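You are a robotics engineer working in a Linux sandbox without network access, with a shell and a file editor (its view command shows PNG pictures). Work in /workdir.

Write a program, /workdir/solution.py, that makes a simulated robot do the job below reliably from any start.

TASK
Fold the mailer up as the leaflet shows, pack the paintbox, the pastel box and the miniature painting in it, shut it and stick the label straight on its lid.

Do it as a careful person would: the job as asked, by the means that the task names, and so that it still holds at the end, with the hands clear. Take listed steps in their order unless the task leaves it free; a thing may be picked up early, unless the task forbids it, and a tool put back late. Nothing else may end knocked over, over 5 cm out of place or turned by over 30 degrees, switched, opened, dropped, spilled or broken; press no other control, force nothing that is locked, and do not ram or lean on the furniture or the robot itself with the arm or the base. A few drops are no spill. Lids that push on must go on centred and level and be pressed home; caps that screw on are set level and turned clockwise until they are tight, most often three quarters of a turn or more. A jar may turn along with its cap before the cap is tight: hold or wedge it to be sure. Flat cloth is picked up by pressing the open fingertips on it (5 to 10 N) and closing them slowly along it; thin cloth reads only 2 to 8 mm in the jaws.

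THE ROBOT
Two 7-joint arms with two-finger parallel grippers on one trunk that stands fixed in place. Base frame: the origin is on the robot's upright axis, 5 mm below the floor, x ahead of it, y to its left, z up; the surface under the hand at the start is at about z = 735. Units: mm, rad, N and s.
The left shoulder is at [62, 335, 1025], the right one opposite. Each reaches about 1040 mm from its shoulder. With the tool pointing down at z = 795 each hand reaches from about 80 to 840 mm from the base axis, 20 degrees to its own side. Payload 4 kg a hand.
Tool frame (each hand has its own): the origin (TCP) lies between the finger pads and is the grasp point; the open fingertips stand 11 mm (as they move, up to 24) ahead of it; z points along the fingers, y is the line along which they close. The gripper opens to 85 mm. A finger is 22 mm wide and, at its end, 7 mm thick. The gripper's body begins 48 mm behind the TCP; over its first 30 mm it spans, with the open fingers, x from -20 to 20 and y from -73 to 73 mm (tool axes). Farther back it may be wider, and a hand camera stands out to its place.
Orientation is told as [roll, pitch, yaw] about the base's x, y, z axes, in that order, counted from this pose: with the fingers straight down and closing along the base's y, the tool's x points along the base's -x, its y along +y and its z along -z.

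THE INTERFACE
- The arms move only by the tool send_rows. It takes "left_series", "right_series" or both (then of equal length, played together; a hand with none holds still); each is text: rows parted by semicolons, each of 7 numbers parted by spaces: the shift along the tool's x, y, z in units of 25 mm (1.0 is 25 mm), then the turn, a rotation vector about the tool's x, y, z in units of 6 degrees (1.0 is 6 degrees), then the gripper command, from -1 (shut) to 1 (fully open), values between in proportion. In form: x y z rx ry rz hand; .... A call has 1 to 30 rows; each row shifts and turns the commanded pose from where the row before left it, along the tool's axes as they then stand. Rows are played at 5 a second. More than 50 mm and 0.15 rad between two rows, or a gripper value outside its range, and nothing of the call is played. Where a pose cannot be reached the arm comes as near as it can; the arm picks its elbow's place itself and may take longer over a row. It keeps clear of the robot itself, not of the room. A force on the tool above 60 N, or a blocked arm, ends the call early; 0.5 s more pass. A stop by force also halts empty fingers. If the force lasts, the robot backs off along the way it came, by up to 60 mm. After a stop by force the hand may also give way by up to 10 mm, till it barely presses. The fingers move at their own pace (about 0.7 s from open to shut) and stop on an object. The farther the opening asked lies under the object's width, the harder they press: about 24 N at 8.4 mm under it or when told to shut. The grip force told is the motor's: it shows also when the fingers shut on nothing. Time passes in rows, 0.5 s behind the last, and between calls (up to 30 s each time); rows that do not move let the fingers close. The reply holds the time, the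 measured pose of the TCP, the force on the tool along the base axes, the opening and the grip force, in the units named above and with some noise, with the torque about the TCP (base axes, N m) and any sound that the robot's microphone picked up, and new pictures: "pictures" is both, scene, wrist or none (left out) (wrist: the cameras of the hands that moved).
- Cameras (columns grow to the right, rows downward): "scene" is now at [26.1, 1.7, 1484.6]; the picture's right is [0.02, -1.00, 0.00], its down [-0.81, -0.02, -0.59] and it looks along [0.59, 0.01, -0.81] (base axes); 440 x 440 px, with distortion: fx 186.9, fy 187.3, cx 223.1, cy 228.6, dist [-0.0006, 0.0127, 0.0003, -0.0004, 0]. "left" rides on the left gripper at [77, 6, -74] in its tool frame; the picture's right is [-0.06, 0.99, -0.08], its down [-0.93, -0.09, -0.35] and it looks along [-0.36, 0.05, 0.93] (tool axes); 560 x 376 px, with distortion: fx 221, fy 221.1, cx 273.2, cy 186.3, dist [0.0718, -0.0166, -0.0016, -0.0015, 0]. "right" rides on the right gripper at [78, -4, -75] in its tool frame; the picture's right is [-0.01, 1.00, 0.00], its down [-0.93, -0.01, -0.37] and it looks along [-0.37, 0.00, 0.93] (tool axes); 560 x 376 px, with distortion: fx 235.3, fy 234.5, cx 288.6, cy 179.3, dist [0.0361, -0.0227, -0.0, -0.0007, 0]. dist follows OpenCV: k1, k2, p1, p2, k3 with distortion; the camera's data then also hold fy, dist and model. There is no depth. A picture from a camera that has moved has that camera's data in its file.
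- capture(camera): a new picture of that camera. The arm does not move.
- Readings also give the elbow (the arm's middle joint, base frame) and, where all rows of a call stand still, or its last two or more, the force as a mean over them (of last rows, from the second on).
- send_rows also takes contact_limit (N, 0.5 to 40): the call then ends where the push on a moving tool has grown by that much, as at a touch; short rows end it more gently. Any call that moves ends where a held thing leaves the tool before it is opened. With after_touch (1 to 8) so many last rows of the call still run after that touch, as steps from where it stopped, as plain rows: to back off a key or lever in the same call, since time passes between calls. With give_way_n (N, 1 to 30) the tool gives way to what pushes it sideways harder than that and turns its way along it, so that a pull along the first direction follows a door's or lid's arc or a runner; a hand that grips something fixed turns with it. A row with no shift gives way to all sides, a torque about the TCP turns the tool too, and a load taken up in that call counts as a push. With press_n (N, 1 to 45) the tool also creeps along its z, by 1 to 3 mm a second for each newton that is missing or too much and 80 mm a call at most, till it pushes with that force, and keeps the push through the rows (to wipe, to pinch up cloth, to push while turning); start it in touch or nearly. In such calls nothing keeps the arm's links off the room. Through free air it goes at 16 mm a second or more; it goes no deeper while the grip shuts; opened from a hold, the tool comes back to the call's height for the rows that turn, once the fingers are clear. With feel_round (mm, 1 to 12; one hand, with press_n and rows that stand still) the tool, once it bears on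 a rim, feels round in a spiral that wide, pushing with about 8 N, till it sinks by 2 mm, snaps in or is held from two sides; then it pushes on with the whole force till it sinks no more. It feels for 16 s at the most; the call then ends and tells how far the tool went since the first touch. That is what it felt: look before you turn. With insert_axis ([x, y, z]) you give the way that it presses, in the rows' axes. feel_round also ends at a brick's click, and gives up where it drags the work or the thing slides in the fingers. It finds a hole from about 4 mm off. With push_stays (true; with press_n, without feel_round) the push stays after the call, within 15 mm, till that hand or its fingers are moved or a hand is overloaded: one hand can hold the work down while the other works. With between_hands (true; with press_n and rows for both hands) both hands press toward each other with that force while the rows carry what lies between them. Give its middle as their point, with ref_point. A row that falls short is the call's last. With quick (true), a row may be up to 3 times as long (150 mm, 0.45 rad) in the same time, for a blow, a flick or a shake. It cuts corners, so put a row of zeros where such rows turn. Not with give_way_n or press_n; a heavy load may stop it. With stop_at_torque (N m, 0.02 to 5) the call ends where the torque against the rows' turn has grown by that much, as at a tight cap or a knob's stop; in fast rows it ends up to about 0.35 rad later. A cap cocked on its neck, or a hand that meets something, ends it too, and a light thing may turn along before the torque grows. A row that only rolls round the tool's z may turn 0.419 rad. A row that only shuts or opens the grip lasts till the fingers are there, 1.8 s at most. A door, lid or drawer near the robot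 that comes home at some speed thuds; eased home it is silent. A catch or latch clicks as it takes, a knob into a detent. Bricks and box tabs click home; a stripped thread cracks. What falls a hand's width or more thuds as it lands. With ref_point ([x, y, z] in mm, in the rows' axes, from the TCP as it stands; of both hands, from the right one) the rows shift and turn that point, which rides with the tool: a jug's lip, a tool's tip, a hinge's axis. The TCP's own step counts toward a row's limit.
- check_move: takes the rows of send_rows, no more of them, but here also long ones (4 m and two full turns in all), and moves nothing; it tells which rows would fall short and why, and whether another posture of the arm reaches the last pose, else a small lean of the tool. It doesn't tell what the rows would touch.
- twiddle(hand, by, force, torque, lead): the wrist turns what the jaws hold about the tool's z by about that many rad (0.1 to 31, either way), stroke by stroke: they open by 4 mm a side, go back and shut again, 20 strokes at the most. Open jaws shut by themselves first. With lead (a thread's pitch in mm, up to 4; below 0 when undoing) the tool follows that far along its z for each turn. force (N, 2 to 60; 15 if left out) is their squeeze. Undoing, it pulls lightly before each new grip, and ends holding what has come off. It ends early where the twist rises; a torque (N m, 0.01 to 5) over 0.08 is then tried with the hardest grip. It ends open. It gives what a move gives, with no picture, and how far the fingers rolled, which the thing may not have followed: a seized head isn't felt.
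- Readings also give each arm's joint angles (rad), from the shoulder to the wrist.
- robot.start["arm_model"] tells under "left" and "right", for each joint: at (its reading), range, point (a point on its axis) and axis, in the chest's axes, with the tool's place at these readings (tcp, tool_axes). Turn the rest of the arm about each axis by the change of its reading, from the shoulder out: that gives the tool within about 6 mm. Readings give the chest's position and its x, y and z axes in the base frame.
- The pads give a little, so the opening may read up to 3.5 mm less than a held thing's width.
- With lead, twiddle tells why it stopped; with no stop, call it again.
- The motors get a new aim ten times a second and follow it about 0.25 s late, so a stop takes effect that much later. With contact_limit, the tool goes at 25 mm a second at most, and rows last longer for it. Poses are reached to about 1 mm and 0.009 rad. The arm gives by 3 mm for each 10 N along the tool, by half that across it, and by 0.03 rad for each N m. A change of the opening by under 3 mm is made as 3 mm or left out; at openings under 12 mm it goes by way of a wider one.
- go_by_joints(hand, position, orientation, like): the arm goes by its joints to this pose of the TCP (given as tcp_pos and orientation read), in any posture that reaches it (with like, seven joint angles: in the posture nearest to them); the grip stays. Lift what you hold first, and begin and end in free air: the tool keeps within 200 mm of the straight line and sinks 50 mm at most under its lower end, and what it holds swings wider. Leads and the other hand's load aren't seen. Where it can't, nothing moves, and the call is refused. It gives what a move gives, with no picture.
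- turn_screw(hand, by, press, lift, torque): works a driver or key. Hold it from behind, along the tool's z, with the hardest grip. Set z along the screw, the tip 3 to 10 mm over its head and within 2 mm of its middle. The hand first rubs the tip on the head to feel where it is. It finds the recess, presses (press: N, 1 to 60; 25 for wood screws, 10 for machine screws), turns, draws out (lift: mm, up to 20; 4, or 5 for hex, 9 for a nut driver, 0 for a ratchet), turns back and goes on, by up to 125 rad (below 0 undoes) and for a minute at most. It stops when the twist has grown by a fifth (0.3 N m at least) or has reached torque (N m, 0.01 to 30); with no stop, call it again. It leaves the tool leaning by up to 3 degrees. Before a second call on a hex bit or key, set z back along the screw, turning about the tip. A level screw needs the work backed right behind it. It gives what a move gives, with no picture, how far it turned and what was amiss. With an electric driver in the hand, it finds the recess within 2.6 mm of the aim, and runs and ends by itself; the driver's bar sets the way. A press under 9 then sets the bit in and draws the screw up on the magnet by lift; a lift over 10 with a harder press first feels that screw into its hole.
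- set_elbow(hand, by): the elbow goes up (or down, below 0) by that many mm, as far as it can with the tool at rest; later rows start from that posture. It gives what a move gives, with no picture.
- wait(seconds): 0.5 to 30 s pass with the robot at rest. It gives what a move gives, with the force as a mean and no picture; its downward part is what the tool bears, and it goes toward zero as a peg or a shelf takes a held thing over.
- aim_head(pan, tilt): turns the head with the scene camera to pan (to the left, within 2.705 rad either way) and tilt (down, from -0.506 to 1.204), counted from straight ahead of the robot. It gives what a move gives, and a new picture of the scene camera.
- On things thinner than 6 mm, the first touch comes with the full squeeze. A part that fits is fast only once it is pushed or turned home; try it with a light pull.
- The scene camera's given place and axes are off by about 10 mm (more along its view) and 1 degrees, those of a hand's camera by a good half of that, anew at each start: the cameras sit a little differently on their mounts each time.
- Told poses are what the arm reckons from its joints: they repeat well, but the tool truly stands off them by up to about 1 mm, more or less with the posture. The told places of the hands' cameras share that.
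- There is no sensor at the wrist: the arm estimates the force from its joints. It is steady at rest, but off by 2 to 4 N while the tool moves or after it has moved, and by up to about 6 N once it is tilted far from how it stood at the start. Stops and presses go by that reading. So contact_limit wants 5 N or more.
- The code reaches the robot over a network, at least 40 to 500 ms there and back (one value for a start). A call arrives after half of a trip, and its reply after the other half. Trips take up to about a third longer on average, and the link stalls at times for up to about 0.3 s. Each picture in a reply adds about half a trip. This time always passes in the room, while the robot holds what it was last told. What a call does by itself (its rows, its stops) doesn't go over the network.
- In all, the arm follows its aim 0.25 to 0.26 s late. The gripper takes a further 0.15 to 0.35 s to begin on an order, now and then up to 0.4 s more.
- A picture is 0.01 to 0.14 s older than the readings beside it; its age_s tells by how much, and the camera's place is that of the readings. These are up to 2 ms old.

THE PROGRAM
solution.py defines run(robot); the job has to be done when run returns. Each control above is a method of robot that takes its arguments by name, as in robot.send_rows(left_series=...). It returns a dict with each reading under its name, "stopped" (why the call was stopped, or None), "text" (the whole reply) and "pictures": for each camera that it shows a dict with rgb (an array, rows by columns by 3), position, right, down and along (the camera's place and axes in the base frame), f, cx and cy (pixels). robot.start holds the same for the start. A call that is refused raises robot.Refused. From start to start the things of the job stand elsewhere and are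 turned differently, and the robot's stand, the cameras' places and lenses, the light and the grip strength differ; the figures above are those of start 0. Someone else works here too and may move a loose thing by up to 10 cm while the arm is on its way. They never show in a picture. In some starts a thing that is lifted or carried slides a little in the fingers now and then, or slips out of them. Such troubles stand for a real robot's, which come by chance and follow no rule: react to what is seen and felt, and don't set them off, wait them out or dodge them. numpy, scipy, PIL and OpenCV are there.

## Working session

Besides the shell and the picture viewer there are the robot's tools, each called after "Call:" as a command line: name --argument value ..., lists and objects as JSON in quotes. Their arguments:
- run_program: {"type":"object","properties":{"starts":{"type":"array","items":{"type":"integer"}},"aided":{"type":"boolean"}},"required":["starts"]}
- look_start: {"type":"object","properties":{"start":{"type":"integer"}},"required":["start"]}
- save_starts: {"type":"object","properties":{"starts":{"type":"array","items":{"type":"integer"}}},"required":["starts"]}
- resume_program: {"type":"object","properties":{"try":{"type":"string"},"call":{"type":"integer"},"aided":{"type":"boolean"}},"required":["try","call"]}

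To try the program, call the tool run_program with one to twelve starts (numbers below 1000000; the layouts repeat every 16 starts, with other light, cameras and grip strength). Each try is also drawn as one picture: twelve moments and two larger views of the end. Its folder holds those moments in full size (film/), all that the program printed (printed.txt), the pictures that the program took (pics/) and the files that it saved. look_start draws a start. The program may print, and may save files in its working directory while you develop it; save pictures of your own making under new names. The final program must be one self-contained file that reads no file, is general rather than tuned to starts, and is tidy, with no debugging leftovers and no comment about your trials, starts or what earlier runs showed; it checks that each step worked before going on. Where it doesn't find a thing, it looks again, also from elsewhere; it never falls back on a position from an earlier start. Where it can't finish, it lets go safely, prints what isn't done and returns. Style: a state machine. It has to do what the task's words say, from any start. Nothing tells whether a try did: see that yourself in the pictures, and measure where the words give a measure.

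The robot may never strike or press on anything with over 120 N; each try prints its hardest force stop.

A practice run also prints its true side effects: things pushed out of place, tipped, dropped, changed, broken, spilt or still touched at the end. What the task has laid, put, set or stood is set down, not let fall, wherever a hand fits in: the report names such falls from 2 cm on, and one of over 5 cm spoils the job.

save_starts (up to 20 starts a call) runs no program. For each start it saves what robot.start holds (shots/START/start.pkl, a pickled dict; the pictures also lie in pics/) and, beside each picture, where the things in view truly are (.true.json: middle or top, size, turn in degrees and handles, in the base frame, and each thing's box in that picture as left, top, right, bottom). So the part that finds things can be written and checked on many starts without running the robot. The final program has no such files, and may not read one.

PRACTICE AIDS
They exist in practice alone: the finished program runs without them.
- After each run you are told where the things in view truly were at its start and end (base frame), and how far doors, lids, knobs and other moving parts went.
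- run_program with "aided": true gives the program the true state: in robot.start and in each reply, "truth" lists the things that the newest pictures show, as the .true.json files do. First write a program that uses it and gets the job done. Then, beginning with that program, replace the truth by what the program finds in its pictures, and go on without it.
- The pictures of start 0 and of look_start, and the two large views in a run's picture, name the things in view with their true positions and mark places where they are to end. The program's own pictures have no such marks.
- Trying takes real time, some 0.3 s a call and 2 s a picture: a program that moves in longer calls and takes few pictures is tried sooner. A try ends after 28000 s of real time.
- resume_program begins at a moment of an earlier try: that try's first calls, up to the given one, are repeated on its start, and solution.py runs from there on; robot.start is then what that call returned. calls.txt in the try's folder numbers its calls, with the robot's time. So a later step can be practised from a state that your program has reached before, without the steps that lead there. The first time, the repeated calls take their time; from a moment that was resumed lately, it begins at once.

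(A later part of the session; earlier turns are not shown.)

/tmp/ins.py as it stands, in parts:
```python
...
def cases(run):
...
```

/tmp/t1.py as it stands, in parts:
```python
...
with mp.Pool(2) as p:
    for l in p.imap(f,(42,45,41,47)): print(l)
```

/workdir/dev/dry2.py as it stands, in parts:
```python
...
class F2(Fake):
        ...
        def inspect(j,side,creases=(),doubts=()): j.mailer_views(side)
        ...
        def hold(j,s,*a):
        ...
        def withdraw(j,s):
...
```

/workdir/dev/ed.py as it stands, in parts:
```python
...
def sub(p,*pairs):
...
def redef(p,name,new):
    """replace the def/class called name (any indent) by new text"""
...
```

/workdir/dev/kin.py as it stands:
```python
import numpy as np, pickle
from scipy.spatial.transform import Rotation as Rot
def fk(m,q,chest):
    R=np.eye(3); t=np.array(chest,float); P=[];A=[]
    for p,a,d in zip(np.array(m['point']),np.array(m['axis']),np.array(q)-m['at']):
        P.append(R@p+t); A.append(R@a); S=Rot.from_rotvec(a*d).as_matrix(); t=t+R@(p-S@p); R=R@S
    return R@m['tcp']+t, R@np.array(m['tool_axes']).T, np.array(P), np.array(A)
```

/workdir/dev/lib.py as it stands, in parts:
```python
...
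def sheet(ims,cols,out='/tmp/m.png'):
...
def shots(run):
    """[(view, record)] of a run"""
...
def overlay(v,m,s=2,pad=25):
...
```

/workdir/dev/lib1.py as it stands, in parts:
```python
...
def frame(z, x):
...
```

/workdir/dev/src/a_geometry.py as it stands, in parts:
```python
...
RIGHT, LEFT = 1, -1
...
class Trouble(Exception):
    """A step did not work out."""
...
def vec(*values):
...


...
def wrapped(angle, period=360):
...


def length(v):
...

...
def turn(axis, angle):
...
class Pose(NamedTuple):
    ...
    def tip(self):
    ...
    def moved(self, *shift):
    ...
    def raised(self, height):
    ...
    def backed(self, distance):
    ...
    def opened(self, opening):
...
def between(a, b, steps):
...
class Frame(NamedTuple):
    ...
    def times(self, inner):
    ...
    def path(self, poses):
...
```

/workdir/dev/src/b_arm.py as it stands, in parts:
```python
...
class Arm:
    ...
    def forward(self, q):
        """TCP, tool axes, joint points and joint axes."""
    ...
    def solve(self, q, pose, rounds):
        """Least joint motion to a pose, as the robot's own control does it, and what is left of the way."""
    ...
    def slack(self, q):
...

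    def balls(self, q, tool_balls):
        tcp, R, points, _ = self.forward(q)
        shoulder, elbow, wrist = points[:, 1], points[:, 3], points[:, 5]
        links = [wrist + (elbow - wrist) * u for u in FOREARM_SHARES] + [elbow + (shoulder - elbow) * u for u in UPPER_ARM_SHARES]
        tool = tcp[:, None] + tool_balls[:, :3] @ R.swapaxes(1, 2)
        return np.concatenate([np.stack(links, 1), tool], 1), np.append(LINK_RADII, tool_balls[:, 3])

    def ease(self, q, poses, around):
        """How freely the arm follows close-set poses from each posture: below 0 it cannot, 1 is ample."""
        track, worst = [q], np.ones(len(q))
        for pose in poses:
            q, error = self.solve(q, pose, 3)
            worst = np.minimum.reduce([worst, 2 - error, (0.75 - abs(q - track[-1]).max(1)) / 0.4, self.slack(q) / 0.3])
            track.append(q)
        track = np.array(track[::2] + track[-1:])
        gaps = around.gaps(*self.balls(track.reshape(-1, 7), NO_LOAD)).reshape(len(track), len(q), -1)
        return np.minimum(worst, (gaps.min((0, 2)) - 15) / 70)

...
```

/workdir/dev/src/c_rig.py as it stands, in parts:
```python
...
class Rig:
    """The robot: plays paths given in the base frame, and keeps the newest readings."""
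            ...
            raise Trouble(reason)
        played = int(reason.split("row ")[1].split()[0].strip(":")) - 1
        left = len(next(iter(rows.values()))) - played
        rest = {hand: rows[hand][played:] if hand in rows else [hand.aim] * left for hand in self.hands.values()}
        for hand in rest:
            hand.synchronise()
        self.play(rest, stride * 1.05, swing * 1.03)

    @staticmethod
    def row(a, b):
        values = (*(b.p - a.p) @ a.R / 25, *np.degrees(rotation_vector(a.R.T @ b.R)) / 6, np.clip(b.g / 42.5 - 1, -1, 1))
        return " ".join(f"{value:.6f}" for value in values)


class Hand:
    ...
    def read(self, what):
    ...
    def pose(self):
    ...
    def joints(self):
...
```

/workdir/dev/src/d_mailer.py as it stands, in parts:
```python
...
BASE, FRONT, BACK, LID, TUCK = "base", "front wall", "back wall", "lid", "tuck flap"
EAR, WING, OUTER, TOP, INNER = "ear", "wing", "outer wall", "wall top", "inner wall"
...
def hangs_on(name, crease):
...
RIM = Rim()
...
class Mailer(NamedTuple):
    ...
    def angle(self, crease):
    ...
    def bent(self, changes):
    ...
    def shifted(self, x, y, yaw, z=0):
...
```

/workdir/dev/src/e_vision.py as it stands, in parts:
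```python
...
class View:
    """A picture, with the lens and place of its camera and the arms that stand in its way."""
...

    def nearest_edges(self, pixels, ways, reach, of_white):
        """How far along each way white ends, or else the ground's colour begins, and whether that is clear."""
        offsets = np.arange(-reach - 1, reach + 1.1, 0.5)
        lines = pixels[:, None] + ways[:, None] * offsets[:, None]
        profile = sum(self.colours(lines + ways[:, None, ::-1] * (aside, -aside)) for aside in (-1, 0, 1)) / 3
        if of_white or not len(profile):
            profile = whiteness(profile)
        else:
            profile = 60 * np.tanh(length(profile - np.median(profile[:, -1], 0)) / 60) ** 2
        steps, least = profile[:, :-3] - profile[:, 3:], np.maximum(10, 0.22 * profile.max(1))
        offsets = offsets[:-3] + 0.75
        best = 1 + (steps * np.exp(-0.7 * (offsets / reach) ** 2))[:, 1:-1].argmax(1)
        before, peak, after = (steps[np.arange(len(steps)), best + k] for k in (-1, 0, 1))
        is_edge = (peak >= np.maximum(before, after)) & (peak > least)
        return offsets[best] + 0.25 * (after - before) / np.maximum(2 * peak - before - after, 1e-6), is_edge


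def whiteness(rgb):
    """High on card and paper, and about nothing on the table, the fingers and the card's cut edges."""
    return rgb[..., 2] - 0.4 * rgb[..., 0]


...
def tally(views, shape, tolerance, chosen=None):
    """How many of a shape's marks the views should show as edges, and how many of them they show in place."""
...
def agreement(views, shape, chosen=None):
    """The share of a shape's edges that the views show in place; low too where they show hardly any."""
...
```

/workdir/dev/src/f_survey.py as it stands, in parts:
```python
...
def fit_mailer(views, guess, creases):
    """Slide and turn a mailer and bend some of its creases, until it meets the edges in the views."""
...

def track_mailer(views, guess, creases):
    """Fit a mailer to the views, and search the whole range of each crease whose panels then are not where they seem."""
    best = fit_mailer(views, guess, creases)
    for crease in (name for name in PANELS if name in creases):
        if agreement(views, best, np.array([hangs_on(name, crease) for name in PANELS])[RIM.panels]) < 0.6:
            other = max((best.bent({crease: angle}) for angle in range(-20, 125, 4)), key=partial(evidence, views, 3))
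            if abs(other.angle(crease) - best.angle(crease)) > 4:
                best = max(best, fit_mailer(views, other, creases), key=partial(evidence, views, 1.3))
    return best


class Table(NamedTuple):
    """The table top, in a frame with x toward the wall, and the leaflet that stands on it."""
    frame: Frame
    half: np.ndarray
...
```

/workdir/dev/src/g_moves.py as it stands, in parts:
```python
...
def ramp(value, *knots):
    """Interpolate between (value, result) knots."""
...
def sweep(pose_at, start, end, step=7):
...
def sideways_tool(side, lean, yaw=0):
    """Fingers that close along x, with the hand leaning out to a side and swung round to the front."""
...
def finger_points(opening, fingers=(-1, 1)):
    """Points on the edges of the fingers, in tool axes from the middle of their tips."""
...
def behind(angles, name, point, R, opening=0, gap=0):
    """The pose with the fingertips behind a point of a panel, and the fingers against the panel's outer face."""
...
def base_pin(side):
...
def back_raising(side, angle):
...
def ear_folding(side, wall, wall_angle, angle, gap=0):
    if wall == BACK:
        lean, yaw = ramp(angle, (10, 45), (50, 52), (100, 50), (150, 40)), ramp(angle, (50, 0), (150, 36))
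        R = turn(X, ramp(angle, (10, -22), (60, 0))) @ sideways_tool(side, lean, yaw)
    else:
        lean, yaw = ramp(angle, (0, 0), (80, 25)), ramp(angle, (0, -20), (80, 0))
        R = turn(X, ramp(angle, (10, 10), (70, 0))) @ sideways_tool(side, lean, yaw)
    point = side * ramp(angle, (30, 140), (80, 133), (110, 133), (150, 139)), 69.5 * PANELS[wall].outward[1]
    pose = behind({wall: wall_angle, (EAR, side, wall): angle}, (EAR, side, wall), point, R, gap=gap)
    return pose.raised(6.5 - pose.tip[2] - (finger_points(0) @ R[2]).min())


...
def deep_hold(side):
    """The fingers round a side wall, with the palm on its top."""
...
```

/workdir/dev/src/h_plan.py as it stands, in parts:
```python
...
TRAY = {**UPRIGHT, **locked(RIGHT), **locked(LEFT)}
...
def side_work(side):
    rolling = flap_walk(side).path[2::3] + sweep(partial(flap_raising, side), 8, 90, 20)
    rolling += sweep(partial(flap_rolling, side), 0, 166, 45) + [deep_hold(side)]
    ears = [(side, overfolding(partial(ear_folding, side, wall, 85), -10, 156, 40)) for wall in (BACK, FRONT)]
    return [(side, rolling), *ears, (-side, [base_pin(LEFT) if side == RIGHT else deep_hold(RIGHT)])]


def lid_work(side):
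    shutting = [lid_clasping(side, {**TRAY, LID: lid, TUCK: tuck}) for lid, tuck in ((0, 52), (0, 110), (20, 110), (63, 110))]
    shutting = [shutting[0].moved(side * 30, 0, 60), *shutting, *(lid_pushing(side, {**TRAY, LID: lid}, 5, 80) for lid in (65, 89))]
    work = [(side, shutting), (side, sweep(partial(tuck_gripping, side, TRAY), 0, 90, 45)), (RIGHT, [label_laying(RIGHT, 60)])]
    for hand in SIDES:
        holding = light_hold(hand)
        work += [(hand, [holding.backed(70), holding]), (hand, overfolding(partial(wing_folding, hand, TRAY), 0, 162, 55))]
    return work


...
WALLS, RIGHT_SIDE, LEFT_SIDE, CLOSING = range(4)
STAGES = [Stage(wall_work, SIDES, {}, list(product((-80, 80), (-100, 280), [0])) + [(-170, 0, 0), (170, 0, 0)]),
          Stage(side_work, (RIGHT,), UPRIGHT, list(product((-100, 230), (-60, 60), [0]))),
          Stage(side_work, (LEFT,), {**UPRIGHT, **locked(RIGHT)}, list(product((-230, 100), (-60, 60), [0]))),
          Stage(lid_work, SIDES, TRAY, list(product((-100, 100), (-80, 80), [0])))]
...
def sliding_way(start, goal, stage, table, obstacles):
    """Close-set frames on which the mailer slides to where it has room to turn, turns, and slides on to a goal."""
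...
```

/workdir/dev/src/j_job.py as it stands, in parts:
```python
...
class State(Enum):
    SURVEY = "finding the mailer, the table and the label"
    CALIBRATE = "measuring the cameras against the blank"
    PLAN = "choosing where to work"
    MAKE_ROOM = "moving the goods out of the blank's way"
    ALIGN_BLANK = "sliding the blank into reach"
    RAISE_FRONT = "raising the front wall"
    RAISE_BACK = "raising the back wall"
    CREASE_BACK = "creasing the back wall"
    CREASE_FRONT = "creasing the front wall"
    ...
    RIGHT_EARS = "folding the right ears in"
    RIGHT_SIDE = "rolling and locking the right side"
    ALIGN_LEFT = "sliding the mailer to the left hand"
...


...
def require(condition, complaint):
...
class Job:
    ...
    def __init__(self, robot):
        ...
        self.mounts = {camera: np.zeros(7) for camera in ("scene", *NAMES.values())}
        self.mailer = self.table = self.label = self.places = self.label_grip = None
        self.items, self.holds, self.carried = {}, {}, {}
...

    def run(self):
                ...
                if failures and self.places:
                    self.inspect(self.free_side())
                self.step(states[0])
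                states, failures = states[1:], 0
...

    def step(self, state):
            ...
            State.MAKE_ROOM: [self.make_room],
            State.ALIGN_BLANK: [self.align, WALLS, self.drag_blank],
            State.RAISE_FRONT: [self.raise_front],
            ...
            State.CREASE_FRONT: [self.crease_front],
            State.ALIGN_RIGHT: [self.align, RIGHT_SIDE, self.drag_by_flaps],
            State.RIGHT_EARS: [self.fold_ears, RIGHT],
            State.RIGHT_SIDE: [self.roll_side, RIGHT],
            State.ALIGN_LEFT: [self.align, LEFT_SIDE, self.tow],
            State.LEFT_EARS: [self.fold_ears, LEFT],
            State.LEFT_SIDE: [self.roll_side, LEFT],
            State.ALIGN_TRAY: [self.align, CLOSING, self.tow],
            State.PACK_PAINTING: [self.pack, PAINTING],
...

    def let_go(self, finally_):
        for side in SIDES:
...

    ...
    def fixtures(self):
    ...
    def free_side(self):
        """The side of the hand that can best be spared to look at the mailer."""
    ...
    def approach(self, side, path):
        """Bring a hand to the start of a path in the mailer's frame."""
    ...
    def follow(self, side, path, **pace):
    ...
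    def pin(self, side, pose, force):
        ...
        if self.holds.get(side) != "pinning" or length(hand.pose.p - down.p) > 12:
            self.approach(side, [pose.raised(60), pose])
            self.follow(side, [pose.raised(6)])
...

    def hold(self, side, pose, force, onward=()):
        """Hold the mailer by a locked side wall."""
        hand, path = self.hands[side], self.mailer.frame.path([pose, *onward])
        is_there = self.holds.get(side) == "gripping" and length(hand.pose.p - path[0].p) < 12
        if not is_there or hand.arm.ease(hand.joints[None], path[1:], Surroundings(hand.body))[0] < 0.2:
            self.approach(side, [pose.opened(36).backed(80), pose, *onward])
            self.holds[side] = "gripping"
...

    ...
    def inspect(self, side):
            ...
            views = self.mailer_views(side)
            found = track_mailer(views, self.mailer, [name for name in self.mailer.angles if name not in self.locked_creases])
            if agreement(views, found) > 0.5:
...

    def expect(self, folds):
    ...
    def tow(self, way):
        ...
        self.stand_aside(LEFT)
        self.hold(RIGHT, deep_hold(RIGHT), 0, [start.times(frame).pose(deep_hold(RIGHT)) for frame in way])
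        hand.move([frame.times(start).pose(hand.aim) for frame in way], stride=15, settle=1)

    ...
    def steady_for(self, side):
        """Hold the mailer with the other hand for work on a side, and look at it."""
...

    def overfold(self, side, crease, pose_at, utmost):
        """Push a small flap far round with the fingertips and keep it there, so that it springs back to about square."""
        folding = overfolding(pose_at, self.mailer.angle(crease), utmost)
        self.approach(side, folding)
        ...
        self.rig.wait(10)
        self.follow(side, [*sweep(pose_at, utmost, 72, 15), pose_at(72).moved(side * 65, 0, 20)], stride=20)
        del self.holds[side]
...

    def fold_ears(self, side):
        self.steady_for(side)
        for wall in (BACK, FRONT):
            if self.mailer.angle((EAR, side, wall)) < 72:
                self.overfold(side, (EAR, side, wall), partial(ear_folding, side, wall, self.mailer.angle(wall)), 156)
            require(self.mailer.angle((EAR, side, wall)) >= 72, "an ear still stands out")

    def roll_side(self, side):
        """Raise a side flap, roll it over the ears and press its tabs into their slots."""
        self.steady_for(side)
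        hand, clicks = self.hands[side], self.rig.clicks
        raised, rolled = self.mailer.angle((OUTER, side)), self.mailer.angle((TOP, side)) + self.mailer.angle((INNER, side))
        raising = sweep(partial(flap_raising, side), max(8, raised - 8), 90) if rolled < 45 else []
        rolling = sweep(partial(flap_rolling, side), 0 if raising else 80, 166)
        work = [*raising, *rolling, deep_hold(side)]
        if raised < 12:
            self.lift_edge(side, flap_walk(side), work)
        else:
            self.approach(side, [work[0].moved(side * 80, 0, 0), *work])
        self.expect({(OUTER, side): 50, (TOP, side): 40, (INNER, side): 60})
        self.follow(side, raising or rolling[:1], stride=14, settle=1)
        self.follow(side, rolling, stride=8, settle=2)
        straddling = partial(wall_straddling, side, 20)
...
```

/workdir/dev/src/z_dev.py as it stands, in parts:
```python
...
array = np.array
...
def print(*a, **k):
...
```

Call:
resume_program --try "057_start41" --call 574

```text
start 41: the program ran to its end; ended at 1238 s after 4 calls; force stops 0; side effects: art box right inner is still touched; picture: runs/059_start41/film.png
truly, at the start (base frame, mm): mailer middle [438.0, -150.0, 732.0], turned -93.0 degrees; paintbox middle [631.0, 302.0, 739.0], turned -5.0 degrees; mailer inside top [442.0, -150.0, 734.0], turned -93.0 degrees; pastel box middle [715.0, 213.0, 739.0], turned -106.0 degrees; miniature painting middle [696.0, 71.0, 738.0], turned 165.0 degrees; label middle [471.0, -498.0, 806.0], turned -88.0 degrees; mailer left inner wall middle [450.0, 59.0, 732.0], turned to 0.0 degrees (shut 90.0, open 0.0); mailer right back ear middle [523.0, -276.0, 732.0], turned to 0.0 degrees (shut 90.0, open 0.0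); mailer right outer wall middle [431.0, -284.0, 732.0], turned to -0.0 degrees (shut 90.0, open 0.0); mailer left wall top middle [448.0, 21.0, 732.0], turned to 0.0 degrees (shut 90.0, open 0.0); mailer right wall top middle [429.0, -322.0, 732.0], turned to 0.0 degrees (shut 90.0, open 0.0); mailer right inner wall middle [427.0, -359.0, 732.0], turned to 0.0 degrees (shut 90.0, open 0.0); mailer back wall middle [531.0, -156.0, 732.0], turned to -0.0 degrees (shut 90.0, open 0.0); mailer left outer wall middle [446.0, -17.0, 732.0], turned to -0.0 degrees (shut 90.0, open 0.0); mailer right front ear middle [341.0, -265.0, 732.0], turned to -0.0 degrees (shut 90.0, open 0.0); mailer right lid wing middle [615.0, -274.0, 732.0], turned to 0.0 degrees (shut 90.0, open 0.0)
truly, at the end (base frame, mm): mailer middle [531.0, 47.0, 732.0], turned -80.0 degrees; paintbox middle [710.0, 278.0, 739.0], turned -5.0 degrees; mailer inside top [535.0, 48.0, 734.0], turned -80.0 degrees; pastel box middle [496.0, 454.0, 739.0], turned -88.0 degrees; miniature painting middle [656.0, 430.0, 738.0], turned 165.0 degrees; label middle [471.0, -498.0, 806.0], turned -88.0 degrees; mailer right inner wall middle [561.0, -126.0, 767.0], turned to 89.4 degrees (shut 90.0, open 0.0); mailer right wall top middle [560.0, -122.0, 732.0], turned to -0.7 degrees (shut 90.0, open 0.0); mailer right outer wall middle [554.0, -84.0, 732.0], turned to -0.0 degrees (shut 90.0, open 0.0); mailer right back ear middle [586.0, -39.0, 771.0], turned to 90.4 degrees (shut 90.0, open 0.0); mailer right front ear middle [511.0, -52.0, 769.0], turned to 90.8 degrees (shut 90.0, open 0.0); mailer right lid wing middle [634.0, -50.0, 855.0], turned to 0.1 degrees (shut 90.0, open 0.0); mailer back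 wall middle [595.0, 58.0, 767.0], turned to 77.4 degrees (shut 90.0, open 0.0); mailer front wall middle [470.0, 36.0, 767.0], turned to 82.2 degrees (shut 90.0, open 0.0); mailer tuck flap middle [633.0, 65.0, 940.0], turned to 0.9 degrees (shut 90.0, open 0.0); mailer lid middle [615.0, 62.0, 855.0], turned to -0.0 degrees (shut 90.0, open 0.0)
truly, parts that move: mailer left inner wall turns from 90 (shut) to 0 (open) degrees: 0 at the start, 0 to 0 on the way, 0 at the end; mailer right back ear turns from 90 (shut) to 0 (open) degrees: 0 at the start, 0 to 90.5 on the way, 90.4 at the end; mailer right outer wall turns from 90 (shut) to 0 (open) degrees: -0 at the start, -0.1 to -0 on the way, -0 at the end; mailer left wall top turns from 90 (shut) to 0 (open) degrees: 0 at the start, 0 to 0 on the way, 0 at the end; mailer right wall top turns from 90 (shut) to 0 (open) degrees: 0 at the start, -0.9 to 14.3 on the way, -0.7 at the end; mailer right inner wall turns from 90 (shut) to 0 (open) degrees: 0 at the start, 0 to 90.8 on the way, 89.4 at the end; mailer back wall turns from 90 (shut) to 0 (open) degrees: -0 at the start, -0 to 77.4 on the way, 77.4 at the end; mailer left outer wall turns from 90 (shut) to 0 (open) degrees: -0 at the start, -0 to -0 on the way, -0 at the end
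```

```bash
cd /workdir && cut -c1-900 $(ls -d runs/*/ | tail -1)log.txt
```

```text
[-0.2  0.5 -1.5  2.2 -1.5 -1.   0.5] [ 262.9  376.1 1390. ] [ 341.9 -229.8 1320.2] 106.548341217629
CHECK every row is in reach
['t: 1236.3', 'right_tcp_pos: [578.9, -96.8, 760.9]', 'right_orientation: [0.017, -0.457, 0.248]', 'right_force: [4.5, -9.7, 34.6]', 'right_mean force: [3.88, -10.34, 34.8]', 'right_wrist_torque: [-0.85, 3.1, 0.83]', 'right_opening: 3.1', 'right_gripper_force: 30.2', 'right_joint angles: [0.527, 0.787, 0.096, 1.909, -1.477, -0.014, -1.885]', 'right_elbow: [321.0, -183.9, 1321.0]', "right joints allow a turn about the tool's z of: [1.222, -6.283]"]
CHECK every row is in reach
['t: 1238.3', 'right_tcp_pos: [588.2, -121.8, 761.0]', 'right_orientation: [0.026, -0.458, 0.168]', 'right_force: [-1.4, 3.0, 33.2]', 'right_mean force: [-1.48, 2.14, 33.09]', 'right_wrist_torque: [-0.1, 1.53, 0.44]', 'right_opening: 2.7', 'right_gripper_force: 29.6', 'right_joint angles: [0.454, 0.785, 0.051, 1.911, -1.475, -0.051, -1.908]', 'right_elbow: [330.0, -204.0, 1321.9]', "right joints allow a turn about the tool's z of: [1.222, -6.283]"]
[ 586.5 -125.2  744.6]
end #576 t1238 real 29389..29398 cpu 0
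```

```bash
cd /workdir && cat > /tmp/a.py <<'E'
exec(open('/workdir/dev/lib.py').read())
np.set_printoptions(precision=3)
def sv(arm,q):
    tcp,R,points,axes=arm.forward(q); J=np.concatenate([np.cross(axes, tcp[:, None] - points), 300 * axes], 2); return np.linalg.svd(J)[1][:,-1]
allv=[]
for s in (41,42,45,47,49):
  for l in open(f'runs/057_start{s}/shots.txt'):
    r=eval(l,{**globals(),'array':np.array,'inf':np.inf})
    class R: start=r['readings']
    rig=Rig(R)
    for k,h in rig.hands.items():
        if k in r['job']['holds']: allv.append(sv(h.arm,h.joints[None])[0])
    h=rig.hands[1]
    if s==41 and r['n'] in (562,574,578):
        print(r['n'],h.joints,sv(h.arm,h.joints[None]))
    if s==41 and r['n']==574:
        q=h.joints[None]
        for p in between(h.aim,h.aim._replace(p=vec(586.5,-125.2,744.6)),7):
            q,e=h.arm.solve(q,p,3); print(q,e,sv(h.arm,q))
print(np.percentile(allv,[0,5,10,25,50,75]))
E
python3 /tmp/a.py
```

```text
562 [ 0.546  0.831 -0.199  1.778 -1.955 -0.384 -1.66 ] [48.676]
574 [ 0.337  0.792 -0.14   1.873 -1.812 -0.202 -1.525] [26.719]
[[ 0.356  0.795 -0.111  1.877 -1.787 -0.184 -1.56 ]] [0.034] [24.155]
[[ 0.372  0.799 -0.086  1.881 -1.765 -0.166 -1.589]] [0.038] [21.731]
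[[ 0.39   0.802 -0.058  1.886 -1.739 -0.146 -1.622]] [0.055] [19.04]
[[ 0.411  0.806 -0.025  1.89  -1.71  -0.123 -1.661]] [0.086] [15.957]
[[ 0.437  0.81   0.013  1.894 -1.673 -0.097 -1.709]] [0.153] [12.25]
[[ 0.469  0.815  0.062  1.898 -1.624 -0.064 -1.772]] [0.323] [7.521]
[[ 0.498  0.821  0.104  1.901 -1.551 -0.035 -1.858]] [0.822] [3.378]
578 [ 0.538  0.777  0.096  1.915 -1.508 -0.009 -1.857] [3.747]
[ 3.747 25.132 30.728 45.104 70.903 91.189]
```

```bash
cd /workdir && sed -i 's/(42,45,41,47)/(42,45,49,47,41)/' /tmp/t1.py && time python3 /tmp/t1.py | cut -c1-1500
```

```text
42 [54.7 73.2 81.3] 324:BW-7 453:[RBE 84>24 +14/+19] [ROW 64>50 +52/+7] 479:LBE-5 [LBE 85>-11 +32/-43] 810:[LLW 92>28 -16/-78] 817:[LLW 92>25 -9/-88] 833:[LLW 93>25 -22/-87] 844:[LLW 92>24 -28/-87] 937:[RLW 91>124 +31/+34] [LLW 92>80 +33/+46]
45 [55.7 56.7 74.7] 348:BW-5 501:[RWT 74>81 +16/+15] [RIW 105>110 +14/+20] 559:[LBE 90>28 -18/-61] 619:[LBE 90>29 -17/-64] 838:L+4 [LLW 93>28 -14/-76] 849:[LLW 93>28 -20/-69] 860:L+4 [LLW 92>28 -22/-76] 896:[LLW 93>24 -12/-93] 903:[LLW 93>24 -24/-80] 928:[LLW 96>28 -25/-77] 937:L+4 [LLW 95>28 -21/-78] 947:L+4 [LLW 96>28 -20/-75] 975:[LLW 95>24 -11/-96] 982:L+4 [LLW 95>28 -18/-76] 995:L+4 [LLW 95>28 -9/-76] 1007:[LLW 96>28 -20/-75] 1016:L+4 [LLW 96>28 -8/-77] 1026:[LLW 96>28 -22/-76] 1038:L+4 [LLW 96>28 -11/-74]
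49 [37.  62.9 76.6] 542:RWT-13 [RIW 109>52 +8/+7] 557:[RBE 86>23 +12/-1] [ROW 90>50 +73/+41] [RWT 69>128 +8/-41] [RIW 91>120 +1/-32] 677:[LBE 91>28 -20/-63] 797:[LBE 92>27 -20/-61] 1034:[LLW 93>24 -16/-81] 1045:[LLW 93>24 -19/-85] 1057:[LLW 93>24 -17/-86] 1074:[LLW 95>24 -24/-85] 1085:[RLW 90>-20 +22/+40] [LLW 94>24 -22/-86] 1097:[LLW 94>24 -21/-85] 1114:[LLW 95>24 -25/-87] 1123:[LLW 95>24 -21/-86] 1133:[LLW 95>24 -24/-85] 1150:[LLW 95>24 -24/-85] 1163:[LLW 95>24 -19/-86] 1179:[LLW 96>24 -18/-86] 1194:[LLW 96>24 -18/-84] 1204:[LLW 95>24 -20/-87] 1216:[LLW 96>24 -21/-85] 1233:[LLW 96>24 -23/-86]
47 [77.8 78.6 82.9] 
41 [60.1 73.4 83.1] 407:[RFE 54>63 +5/+1] 494:ROW+4 [ROW 79>50 +89/+9] 537:RWT-5 RIW-7 722:[LFE 90>7 +3/-8] 746:[LFE 90>6 +5/-9] 770:[LFE 90>0 +2/-16] 816:[LFE 90>6 +5/-17]
real	3m40.737s
user	6m24.357s
sys	0m28.327s
```

```bash
cd /workdir && cat > /tmp/a.py <<'E'
exec(open('/tmp/ins.py').read())
ims=[]
for n,v,j,t in cases('057_start45'):
    if n in (559,849):
        cs=[c for c in t.angles if c not in j['locked_creases']]
        m=fit_mailer(v,t,cs); ims+=[overlay(a,m,2) for a in v]
sheet(ims,2)
E
python3 /tmp/a.py
```

```text
(no output)
```

View /tmp/m.png

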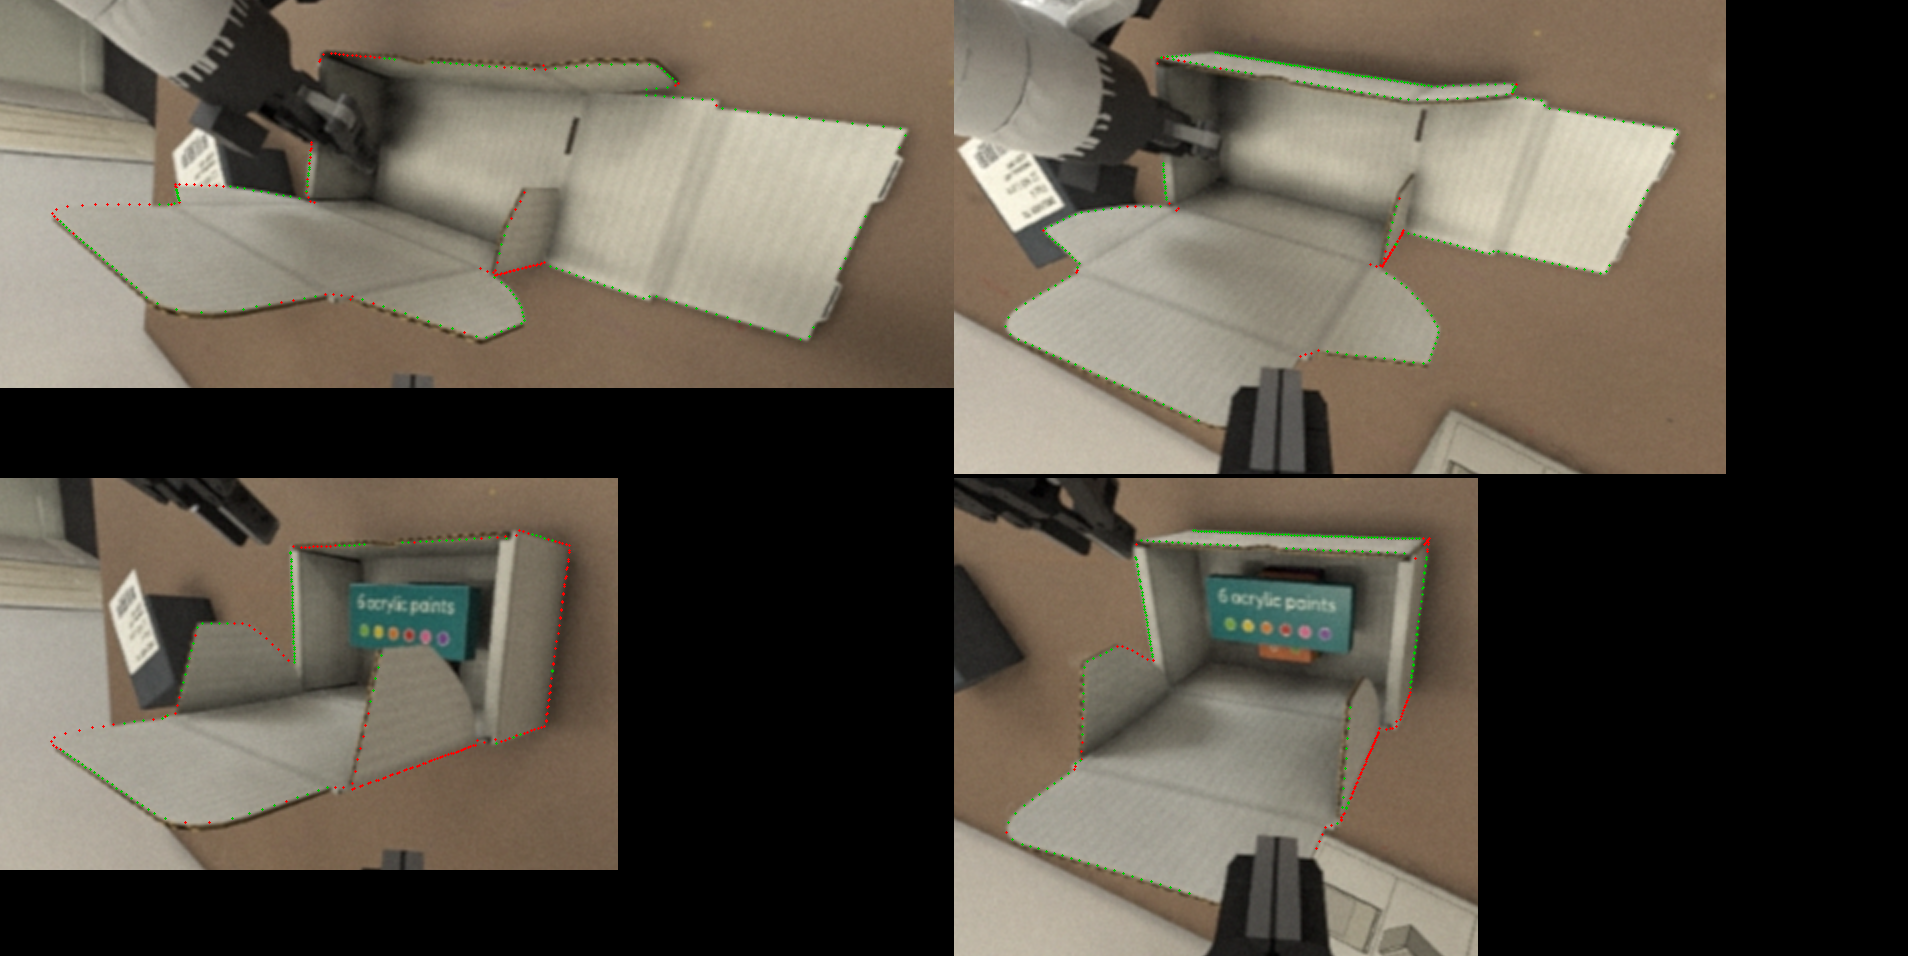

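```bash
cd /workdir && cat > /tmp/a.py <<'E'
exec(open('/tmp/ins.py').read())
import re,textwrap
src=open('/workdir/dev/src/e_vision.py').read()
a=src.index('    def nearest_edges'); b=src.index('def whiteness')
def f(s):
    C=cases(f'057_start{s}')[4::3]; out=[]
    for th in ((10,.22),(7,.15),(5,.11),(4,.08)):
        g=dict(globals()); exec(textwrap.dedent(src[a:b]).replace('np.maximum(10, 0.22 *','np.maximum(%g, %g *'%th),g); View.nearest_edges=g['nearest_edges']
        A=[];W=[];E=[]
        for n,v,j,t in C:
            cs=[c for c in t.angles if c not in j['locked_creases']]
            m=fit_mailer(v,t.shifted(4,-4,2),cs); A.append(agreement(v,m)); E.append(length(m.frame.o-t.frame.o))
            w=fit_mailer(v,t.shifted(35,30,8),cs)
            if length(w.frame.o-t.frame.o)>10: W.append(agreement(v,w))
        out.append('%s right%s wrong%s err%s'%(th,np.percentile(A,[0,10,50]).round(2)*100,np.percentile(W,[50,100]).round(2)*100,np.percentile(E,[50,100])))
    return '\n'.join(out)
import multiprocessing as mp
with mp.Pool(2) as p:
    for l in p.imap(f,(42,45,49,41)): print(l);print()
E
time python3 /tmp/a.py
```

```text
(10, 0.22) right[70. 76. 84.] wrong[17. 25.] err[0.6 1.1]
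(7, 0.15) right[78. 81. 88.] wrong[16. 21.] err[0.6 1.2]
(5, 0.11) right[78. 85. 89.] wrong[17. 22.] err[0.6 1.2]
(4, 0.08) right[79. 85. 90.] wrong[20. 24.] err[0.7 1.1]

(10, 0.22) right[57. 57. 76.] wrong[10. 57.] err[1.  2.6]
(7, 0.15) right[74. 76. 84.] wrong[18. 19.] err[0.8 2.6]
(5, 0.11) right[77. 81. 85.] wrong[18. 22.] err[0.7 2.6]
(4, 0.08) right[78. 81. 85.] wrong[19. 25.] err[0.7 2.6]

(10, 0.22) right[64. 64. 78.] wrong[15. 23.] err[0.7 1.4]
(7, 0.15) right[68. 68. 83.] wrong[16. 21.] err[0.7 1.4]
(5, 0.11) right[71. 73. 86.] wrong[ 9. 24.] err[0.7 1.4]
(4, 0.08) right[76. 78. 87.] wrong[11. 23.] err[0.7 1.5]

(10, 0.22) right[69. 73. 84.] wrong[19. 31.] err[1.6 2.6]
(7, 0.15) right[77. 79. 87.] wrong[17. 31.] err[1.5 2.5]
(5, 0.11) right[77. 81. 87.] wrong[10. 24.] err[1.5 2.5]
(4, 0.08) right[77. 82. 88.] wrong[12. 20.] err[1.4 2.5]

real	2m58.859s
user	5m28.344s
sys	0m6.450s
```

```bash
cd /workdir && cat > /tmp/e.py <<'E'
exec(open('dev/ed.py').read())
sub('e_','profile = 60 * np.tanh(','profile = 30 * np.tanh(','np.maximum(10, 0.22 * profile.max(1))','np.maximum(5, 0.11 * profile.max(1))')
redef('f_','track_mailer','''
def track_mailer(views, guess, creases):
    """Fit a mailer to the views, and search the whole range of each crease whose panels then are not where they seem."""
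    best = fit_mailer(views, guess, creases)
    for crease in (name for name in PANELS if name in creases):
        chosen = np.array([hangs_on(name, crease) for name in PANELS])[RIM.panels]
        if agreement(views, best, chosen) < 0.55:
            other = max((best.bent({crease: angle}) for angle in range(-20, 125, 4)), key=partial(evidence, views, 3))
            if abs(other.angle(crease) - best.angle(crease)) > 4:
                other = fit_mailer(views, other, creases)
                if tally(views, other, 1.3, chosen)[1] > tally(views, best, 1.3, chosen)[1] + 8:
                    best = max(best, other, key=partial(evidence, views, 1.3))
    return best
''')
sub('b_','''    def balls(self, q, tool_balls):''','''    @staticmethod
    def agility(q):
        """How far postures are from those in which joint axes line up, so that the tool cannot move every way."""
        return np.minimum.reduce([np.hypot(q[:, 5], np.cos(q[:, 4])), np.hypot(q[:, 1], np.cos(q[:, 2])), np.hypot(q[:, 1], q[:, 5])])

    def balls(self, q, tool_balls):''',
'''            worst = np.minimum.reduce([worst, 2 - error, (0.75 - abs(q - track[-1]).max(1)) / 0.4, self.slack(q) / 0.3])
''','''            worst = np.minimum.reduce([worst, 2 - error, (0.75 - abs(q - track[-1]).max(1)) / 0.4, self.slack(q) / 0.3,
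                                       (self.agility(q) - 0.15) / 0.35])
''')
redef('g_','overfolding','''
def overfolding(pose_at, angles, step=7):
    """The way in behind a small flap, and round with it from each of some angles to the next."""
    strokes = [pose for start, end in pairwise(angles) for pose in sweep(pose_at, start, end, step)]
    return [pose_at(angles[0], 18).backed(45), pose_at(angles[0], 14), *strokes]


def wall_squaring(side, wall, angle, gap=0):
    if wall == BACK:
        return back_raising(side, angle).moved(0, gap, 0)
    return behind({FRONT: angle}, FRONT, (side * 75, -110), turn(X, 15) @ sideways_tool(side, 20), gap=gap)
''')
sub('g_','''    return pose.raised(6.5 - pose.tip[2] - (finger_points(0) @ R[2]).min())''',
'''    height = 6.5 + (wall == FRONT) * ramp(angle, (40, 0), (85, 3))
    return pose.raised(height - pose.tip[2] - (finger_points(0) @ R[2]).min())''')
sub('h_','''    ears = [(side, overfolding(partial(ear_folding, side, wall, 85), -10, 156, 40)) for wall in (BACK, FRONT)]
    return [(side, rolling), *ears, (-side, [base_pin(LEFT) if side == RIGHT else deep_hold(RIGHT)])]''',
'''    ears = [(side, overfolding(partial(ear_folding, side, wall, 85), (-10, 156), 40)) for wall in (BACK, FRONT)]
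    walls = [(side, overfolding(partial(wall_squaring, side, wall), (75, 95), 40)) for wall in (BACK, FRONT) if side == RIGHT]
    steadying = base_pin(LEFT) if side == RIGHT else deep_hold(RIGHT)
    return [(side, rolling), *ears, *walls, (-side, [steadying, steadying.raised(-20)])]''',
'''0, 166, 45) + [deep_hold(side)]''','''0, 166, 45) + [deep_hold(side), deep_hold(side).raised(-30)]''',
'''overfolding(partial(wing_folding, hand, TRAY), 0, 162, 55)''','''overfolding(partial(wing_folding, hand, TRAY), (0, 162), 55)''')
sub('j_','''    RIGHT_SIDE = "rolling''','''    SQUARE_WALLS = "setting the front and back walls upright"
    RIGHT_SIDE = "rolling''',
'''            State.RIGHT_SIDE: [self.roll_side''','''            State.SQUARE_WALLS: [self.square_walls],
            State.RIGHT_SIDE: [self.roll_side''',
'[self.align, WALLS, self.drag_blank]','[self.align, WALLS]','[self.align, RIGHT_SIDE, self.drag_by_flaps]','[self.align, RIGHT_SIDE]',
'[self.align, LEFT_SIDE, self.tow]','[self.align, LEFT_SIDE]','[self.align, CLOSING, self.tow]','[self.align, CLOSING]',
'''                    self.inspect(self.free_side())
                self.step''','''                    self.take_stock()
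                self.step''',
'self.places = self.label_grip = None','self.places = self.stage = self.label_grip = None',
'''    def let_go(self, finally_):''','''    def take_stock(self):
        """After a trouble, look at the mailer, and slide it back if it has strayed and can be taken hold of."""
        self.inspect(self.free_side())
        can_slide = self.locked_creases or self.mailer.angle((OUTER, RIGHT)) < 12
        if self.stage is not None and can_slide and not any(len(hand.load) for hand in self.hands.values()) and self.straying() > 2.5:
            self.align(self.stage)

    def let_go(self, finally_):''',
'self.approach(side, [pose.raised(60), pose])','self.approach(side, [pose.raised(60), pose, pose.raised(-force / 2)])',
'self.mailer.frame.path([pose, *onward])','self.mailer.frame.path([pose, pose.raised(-force / 2), *onward])',
'[pose.opened(36).backed(80), pose, *onward]','[pose.opened(36).backed(80), pose, pose.raised(-force / 2), *onward]',
'''        self.hold(RIGHT, deep_hold(RIGHT), 0, [start.times(frame).pose(deep_hold(RIGHT)) for frame in way])
''','''        towing = [start.times(frame).pose(deep_hold(RIGHT)) for frame in way]
        self.hold(RIGHT, deep_hold(RIGHT), 0, [*towing, towing[-1].raised(-20)])
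''',
'work = [*raising, *rolling, deep_hold(side)]','work = [*raising, *rolling, deep_hold(side), deep_hold(side).raised(-30)]',
'def overfold(self, side, crease, pose_at, utmost):','def overfold(self, side, crease, pose_at, *angles):',
'overfolding(pose_at, self.mailer.angle(crease), utmost)','overfolding(pose_at, (self.mailer.angle(crease), *angles))',
'sweep(pose_at, utmost, 72, 15)','sweep(pose_at, angles[-1], 72, 15)',
)
redef('j_','align','''
    def straying(self):
        """How far the mailer lies from the place for this stage; under 1 it is there."""
        frame, goal = self.mailer.frame, self.places[self.stage].frame
        return max(length(goal.o - frame.o) / 12, abs(wrapped(goal.yaw - frame.yaw)) / 4)

    def align(self, stage):
        """Slide the mailer to the place for a stage, a stroke at a time."""
        self.stage, goal = stage, self.places[stage].frame
        slide = self.tow if self.locked_creases else self.drag_by_flaps if self.mailer.angles else self.drag_blank
        for _ in range(9):
            self.inspect(LEFT if self.locked_creases else self.free_side())
            if self.straying() < 1:
                return
            start = self.mailer.frame
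            swing = abs(wrapped(goal.yaw - start.yaw))
            stroke = swing / np.ceil(swing / 62 + 1e-6) + 1
            way = sliding_way(start, goal, STAGES[stage], self.table, self.fixtures())
            way = list(takewhile(lambda frame: abs(wrapped(frame.yaw - start.yaw)) < stroke, way))
            slide(way)
            self.mailer = self.mailer._replace(frame=way[-1])
        raise Trouble("the mailer does not slide to where it is needed")
''')
redef('j_','fold_ears','''
    def fold_ears(self, side):
        """The front ear is let back once before it crosses onto the base, so that its lower edge does not dig in."""
        self.steady_for(side)
        for wall, angles in ((BACK, [156]), (FRONT, [84, 35, 156])):
            if self.mailer.angle((EAR, side, wall)) < 72:
                self.overfold(side, (EAR, side, wall), partial(ear_folding, side, wall, self.mailer.angle(wall)), *angles)
            require(self.mailer.angle((EAR, side, wall)) >= 72, "an ear still stands out")

    def square_walls(self):
        self.steady_for(RIGHT)
        for wall, utmost in ((BACK, 96), (FRONT, 93)):
            if self.mailer.angle(wall) < 85:
                pushing = overfolding(partial(wall_squaring, RIGHT, wall), (self.mailer.angle(wall), utmost), 4)
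                self.approach(RIGHT, pushing)
                self.expect({wall: 85})
                self.follow(RIGHT, pushing, stride=8, settle=15)
                self.follow(RIGHT, pushing[:0:-1], stride=3)
                self.withdraw(RIGHT)
        self.inspect(RIGHT)
        require(min(self.mailer.angle(BACK), self.mailer.angle(FRONT)) > 76, "a wall leans far out")
''')
E
python3 /tmp/e.py; cat dev/dry2.py; sed -n 1,200p dev/fake.py | head -70
```

```text
# offline dry run of the whole Job on layouts with stubbed perception: python3 dev/dry2.py UNTIL [layouts]
import os,sys; os.environ['OMP_NUM_THREADS']=os.environ['OPENBLAS_NUM_THREADS']='1'
sys.path.insert(0,'/workdir/dev')
exec(open('/workdir/dev/lib.py').read())
from fake2 import Fake
import traceback
L=pickle.load(open('/workdir/dev/layouts.pkl','rb'))
class F2(Fake):
    least={'left':0,'right':0}; calls=0; gbj=0; slack=9
    def reply(s,text='t:'):
        r=Fake.reply(s,text); s.calls+=1
        if text!='t:': print('   ',text,flush=True)
        for h in s.m: r[h+'_opening']=max(r[h+'_opening'],s.least[h])
        if s.click: r['text']+='click'
        return r
    click=0
    def go_by_joints(s,**k): s.gbj+=1; return Fake.go_by_joints(s,**k)
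def feel(self,d,reach):
    self.synchronise(); self.move([self.aim.moved(d*{14:6,16:7,18:7,60:35}.get(reach,6))]); return self.aim
Hand.press=lambda s,f:0; Hand.lead=lambda s,f:f*0.02; Hand.feel=feel; Hand.push=lambda self:vec(0,0,-50)
_reach=Hand.reach
def reach(s,path,blocks,**k):
    try: _reach(s,path,blocks,**k)
    except Trouble:
        a=s.around(blocks); rows=filled_in(path); print('   reach: ease',s.arm.options(rows,s.joints,a)[1].max(initial=-9).round(2),'bare',s.arm.options(rows,s.joints,Surroundings(s.body))[1].max(initial=-9).round(2),'gap0',a.gaps(*swept_balls(path[:1])).min().round(),[round(clearance(*swept_balls(path[:1]),[b]).min()) for b in a.blocks],path[0].p,path[-1].p,flush=True); raise
Hand.reach=reach
def where(): return '>'.join([f.name[:9]+':%d'%f.lineno for f in traceback.extract_stack() if 'j_job' in f.filename][1:][::2])
def one(n):
    m,t,T=L[n]; r=F2(n); r.least=dict(r.least); out=[]; z=m[0][2]
    class J(Job):
        def survey(j):
            j.mailer=Mailer(Frame(*m),{}); j.table=Table(Frame(*t[0]),t[1],[Block(Frame(*a),b,c) for a,b,c in t[2]])
            if 'label' in T: j.label=Label(level_frame(*T['label']['centre'],T['label']['yaw']))
            else: f=T['label feeder']; j.label=Label(level_frame(*f['centre'][:2],z+75,f['yaw'])).shifted(0,-36,0)
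            j.items={k:Item(level_frame(*T[k]['centre'][:2],z,T[k]['yaw']),np.array(T[k]['size'][:2])/2) for k in USUAL_HALF}
        def calibrate(j): pass
        def plan(j):
            f=f'/tmp/places{n}.txt'
            if not os.path.exists(f): Job.plan(j); np.set_printoptions(precision=12); open(f,'w').write(repr(j.places)); np.set_printoptions(precision=1)
            j.places=eval(open(f).read(),{**globals(),'array':np.array}); j.spot_items(0)
        def spot_items(j,names):
            for s in SIDES: j.stand_aside(s)
        def view(j,c): return None
        def inspect(j,side,creases=(),doubts=()): j.mailer_views(side)
        def glance(j,*a): pass
        def measure_item(j,name): j.look_down(j.items[name].frame.o,240); r.least[NAMES[j.nearer_side(j.items[name].frame.o)]]=50; return j.items[name]
        def set_down(j,side,*a): v=Job.set_down(j,side,*a); r.least[NAMES[side]]=0; return v
        def roll_side(j,s): r.least[NAMES[s]]=9; r.click=1; Job.roll_side(j,s); r.click=0
        def hold(j,s,*a):
            r.least[NAMES[s]]=9; r.keep=1; Job.hold(j,s,*a); r.keep=0
        def withdraw(j,s):
            if s in j.holds and not getattr(r,'keep',0) and not r.click: r.least[NAMES[s]]=0
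            Job.withdraw(j,s)
        def measure_label(j):
            s=j.nearer_side(j.label.frame.o); j.stand_aside(-s); [j.look(s, j.label.frame.point((x, -60, 220)), j.label.frame.o) for x in (-80, 80)]
    if os.path.exists('/workdir/dev/dry_more.py'): exec(open('/workdir/dev/dry_more.py').read(),{**globals(),'J':J,'r':r})
    j=J(r)
    def each():
        v=min(h.arm.slack(r.q[h.name]) for h in j.hands.values())
        if v<r.slack: r.slack=v; r.where=where()
        (c1,r1),(c2,r2)=[h.arm.balls(r.q[h.name][None],hand_balls(r.c[h.name][2])) for h in j.hands.values()]
        g=Surroundings([],c2[0],r2).gaps(c1,r1).min()
        if g<r.gap[0]: r.gap=(round(g),where())
        g=min(clearance(c,q,j.hands[1].body[:3]+j.fixtures()).min() for c,q in ((c1,r1),(c2,r2)))
        if g<r.gap2[0] and state.name!='PEEL': r.gap2=(round(g),where(),int(np.argmin([min(clearance(c,q,[b]).min() for c,q in ((c1,r1),(c2,r2))) for b in j.hands[1].body[:3]+j.fixtures()])))
    r.each=each; r.gap=r.gap2=(999,)
    for state in State:
        if state.name==sys.argv[1]: break
        try: j.step(state)
        except Trouble as e: out.append('%s: %s @%s'%(state.name,e,[f.name+':%d'%f.lineno for f in traceback.extract_tb(e.__traceback__) if 'j_job' in f.filename][1:])); break
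        except Exception: out.append("|".join(l.strip()[-90:] for l in traceback.format_exc().split("\n")[-6:] if "^^" not in l)); break
    return '%d t%.0f calls%d gbj%d slack%.2f %s gap%s %s %s'%(n,r.t,r.calls,r.gbj,r.slack,getattr(r,'where',''),r.gap,r.gap2,str(j.label_grip)+' '.join(out))
import multiprocessing as mp
with mp.Pool(2) as p:
    for l in p.imap(one,[int(a) for a in sys.argv[2:]] or range(16)): print(l.replace("'",''),flush=True)
import sys,json,pickle,numpy as np
sys.path.insert(0,'/workdir/dev')
from kin import *
R0=np.diag([-1.,1,-1])
WT=np.ones(7); NULL=0.0; LIM=0.0
def ik(m,chest,q,p,R,it=12):
    lo,hi=np.array(m['range']).T; q=np.array(q,float)
    for i in range(it):
        c,Q,P,A=fk(m,q,chest)
        e=np.r_[(p-c)/1000,0.3*Rot.from_matrix(R@Q.T).as_rotvec()]
        if np.abs(e).max()<2e-5: break
        J=np.vstack([np.cross(A,c-P).T/1000,0.3*A.T]); w=WT.copy()
        for k in range(3):
            dq=w*(J.T@np.linalg.solve((J*w)@J.T+1e-4*np.eye(6),e))
            bad=((q+dq>hi)|(q+dq<lo))&(w>0)&((q>=hi-1e-6)|(q<=lo+1e-6))
            if not bad.any(): break
            w[bad]=0
        q=np.clip(q+dq,lo,hi)
    c,Q,P,A=fk(m,q,chest)
    return q,np.linalg.norm(p-c),np.linalg.norm(Rot.from_matrix(R@Q.T).as_rotvec())
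class Fake:
    class Refused(Exception): pass
    def __init__(s,n):
        s.start=pickle.load(open(f'/workdir/shots/{n}/start.pkl','rb')); s.m=s.start['arm_model']; s.ch=s.start['chest position']
        s.truth=json.load(open(f'/workdir/shots/{n}/pics/000_scene.true.json'))['things']; s.start['truth']=s.truth
        s.q={h:np.array(s.start[h+'_joint angles']) for h in s.m}; s.t=0; s.hist=[]; s.rows=[]
        s.c={h:[np.array(s.start[h+'_tcp_pos']),Rot.from_euler('xyz',s.start[h+'_orientation']).as_matrix()@R0,85] for h in s.m}
    def reply(s,text=''):
        r=dict(t=s.t,text=text,stopped=None)
        for h in s.m: r.update({h+'_tcp_pos':s.c[h][0].tolist(),h+'_orientation':Rot.from_matrix(s.c[h][1]@R0).as_euler('xyz').tolist(),h+'_force':[0,0,0],h+'_wrist_torque':[0,0,0],h+'_gripper_force':0,h+'_opening':s.c[h][2],h+'_joint angles':s.q[h].tolist()})
        s.hist.append(r); return r
    def send_rows(s,left_series=None,right_series=None,**kw):
        ser={h:np.array([r.split() for r in v.split(';')],float) for h,v in (('left',left_series),('right',right_series)) if v}
        for i in range(len(next(iter(ser.values())))):
            s.t+=0.2; text=''
            for h,v in ser.items():
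                p,R,g=s.c[h]; r=v[i]; s.c[h]=[p+R@r[:3]*25,R@Rot.from_rotvec(r[3:6]*np.radians(6)).as_matrix(),(r[6]+1)*42.5]
                s.q[h],e,a=ik(s.m[h],s.ch,s.q[h],*s.c[h][:2])
                if e>3 or a>0.03:
                    text=f'{h} hand out of reach row {i} {e:.0f} {a:.2f} {s.q[h].round(2)}'; s.c[h][:2]=fk(s.m[h],s.q[h],s.ch)[:2]; s.c[h][1]=Rot.from_matrix(s.c[h][1]).as_matrix()
            s.rows.append((len(s.hist)+1,{h:(*s.c[h],s.q[h]) for h in s.m},dict(s.card)))
            if text: return s.reply(text)
        s.t+=0.8; return s.reply()
    def capture(s,camera):
        s.hist.append(s.hist[-1] if s.hist else s.start); return dict(truth=s.truth,pictures={camera:None})
    def wait(s,seconds): s.t+=seconds; return s.reply()
```

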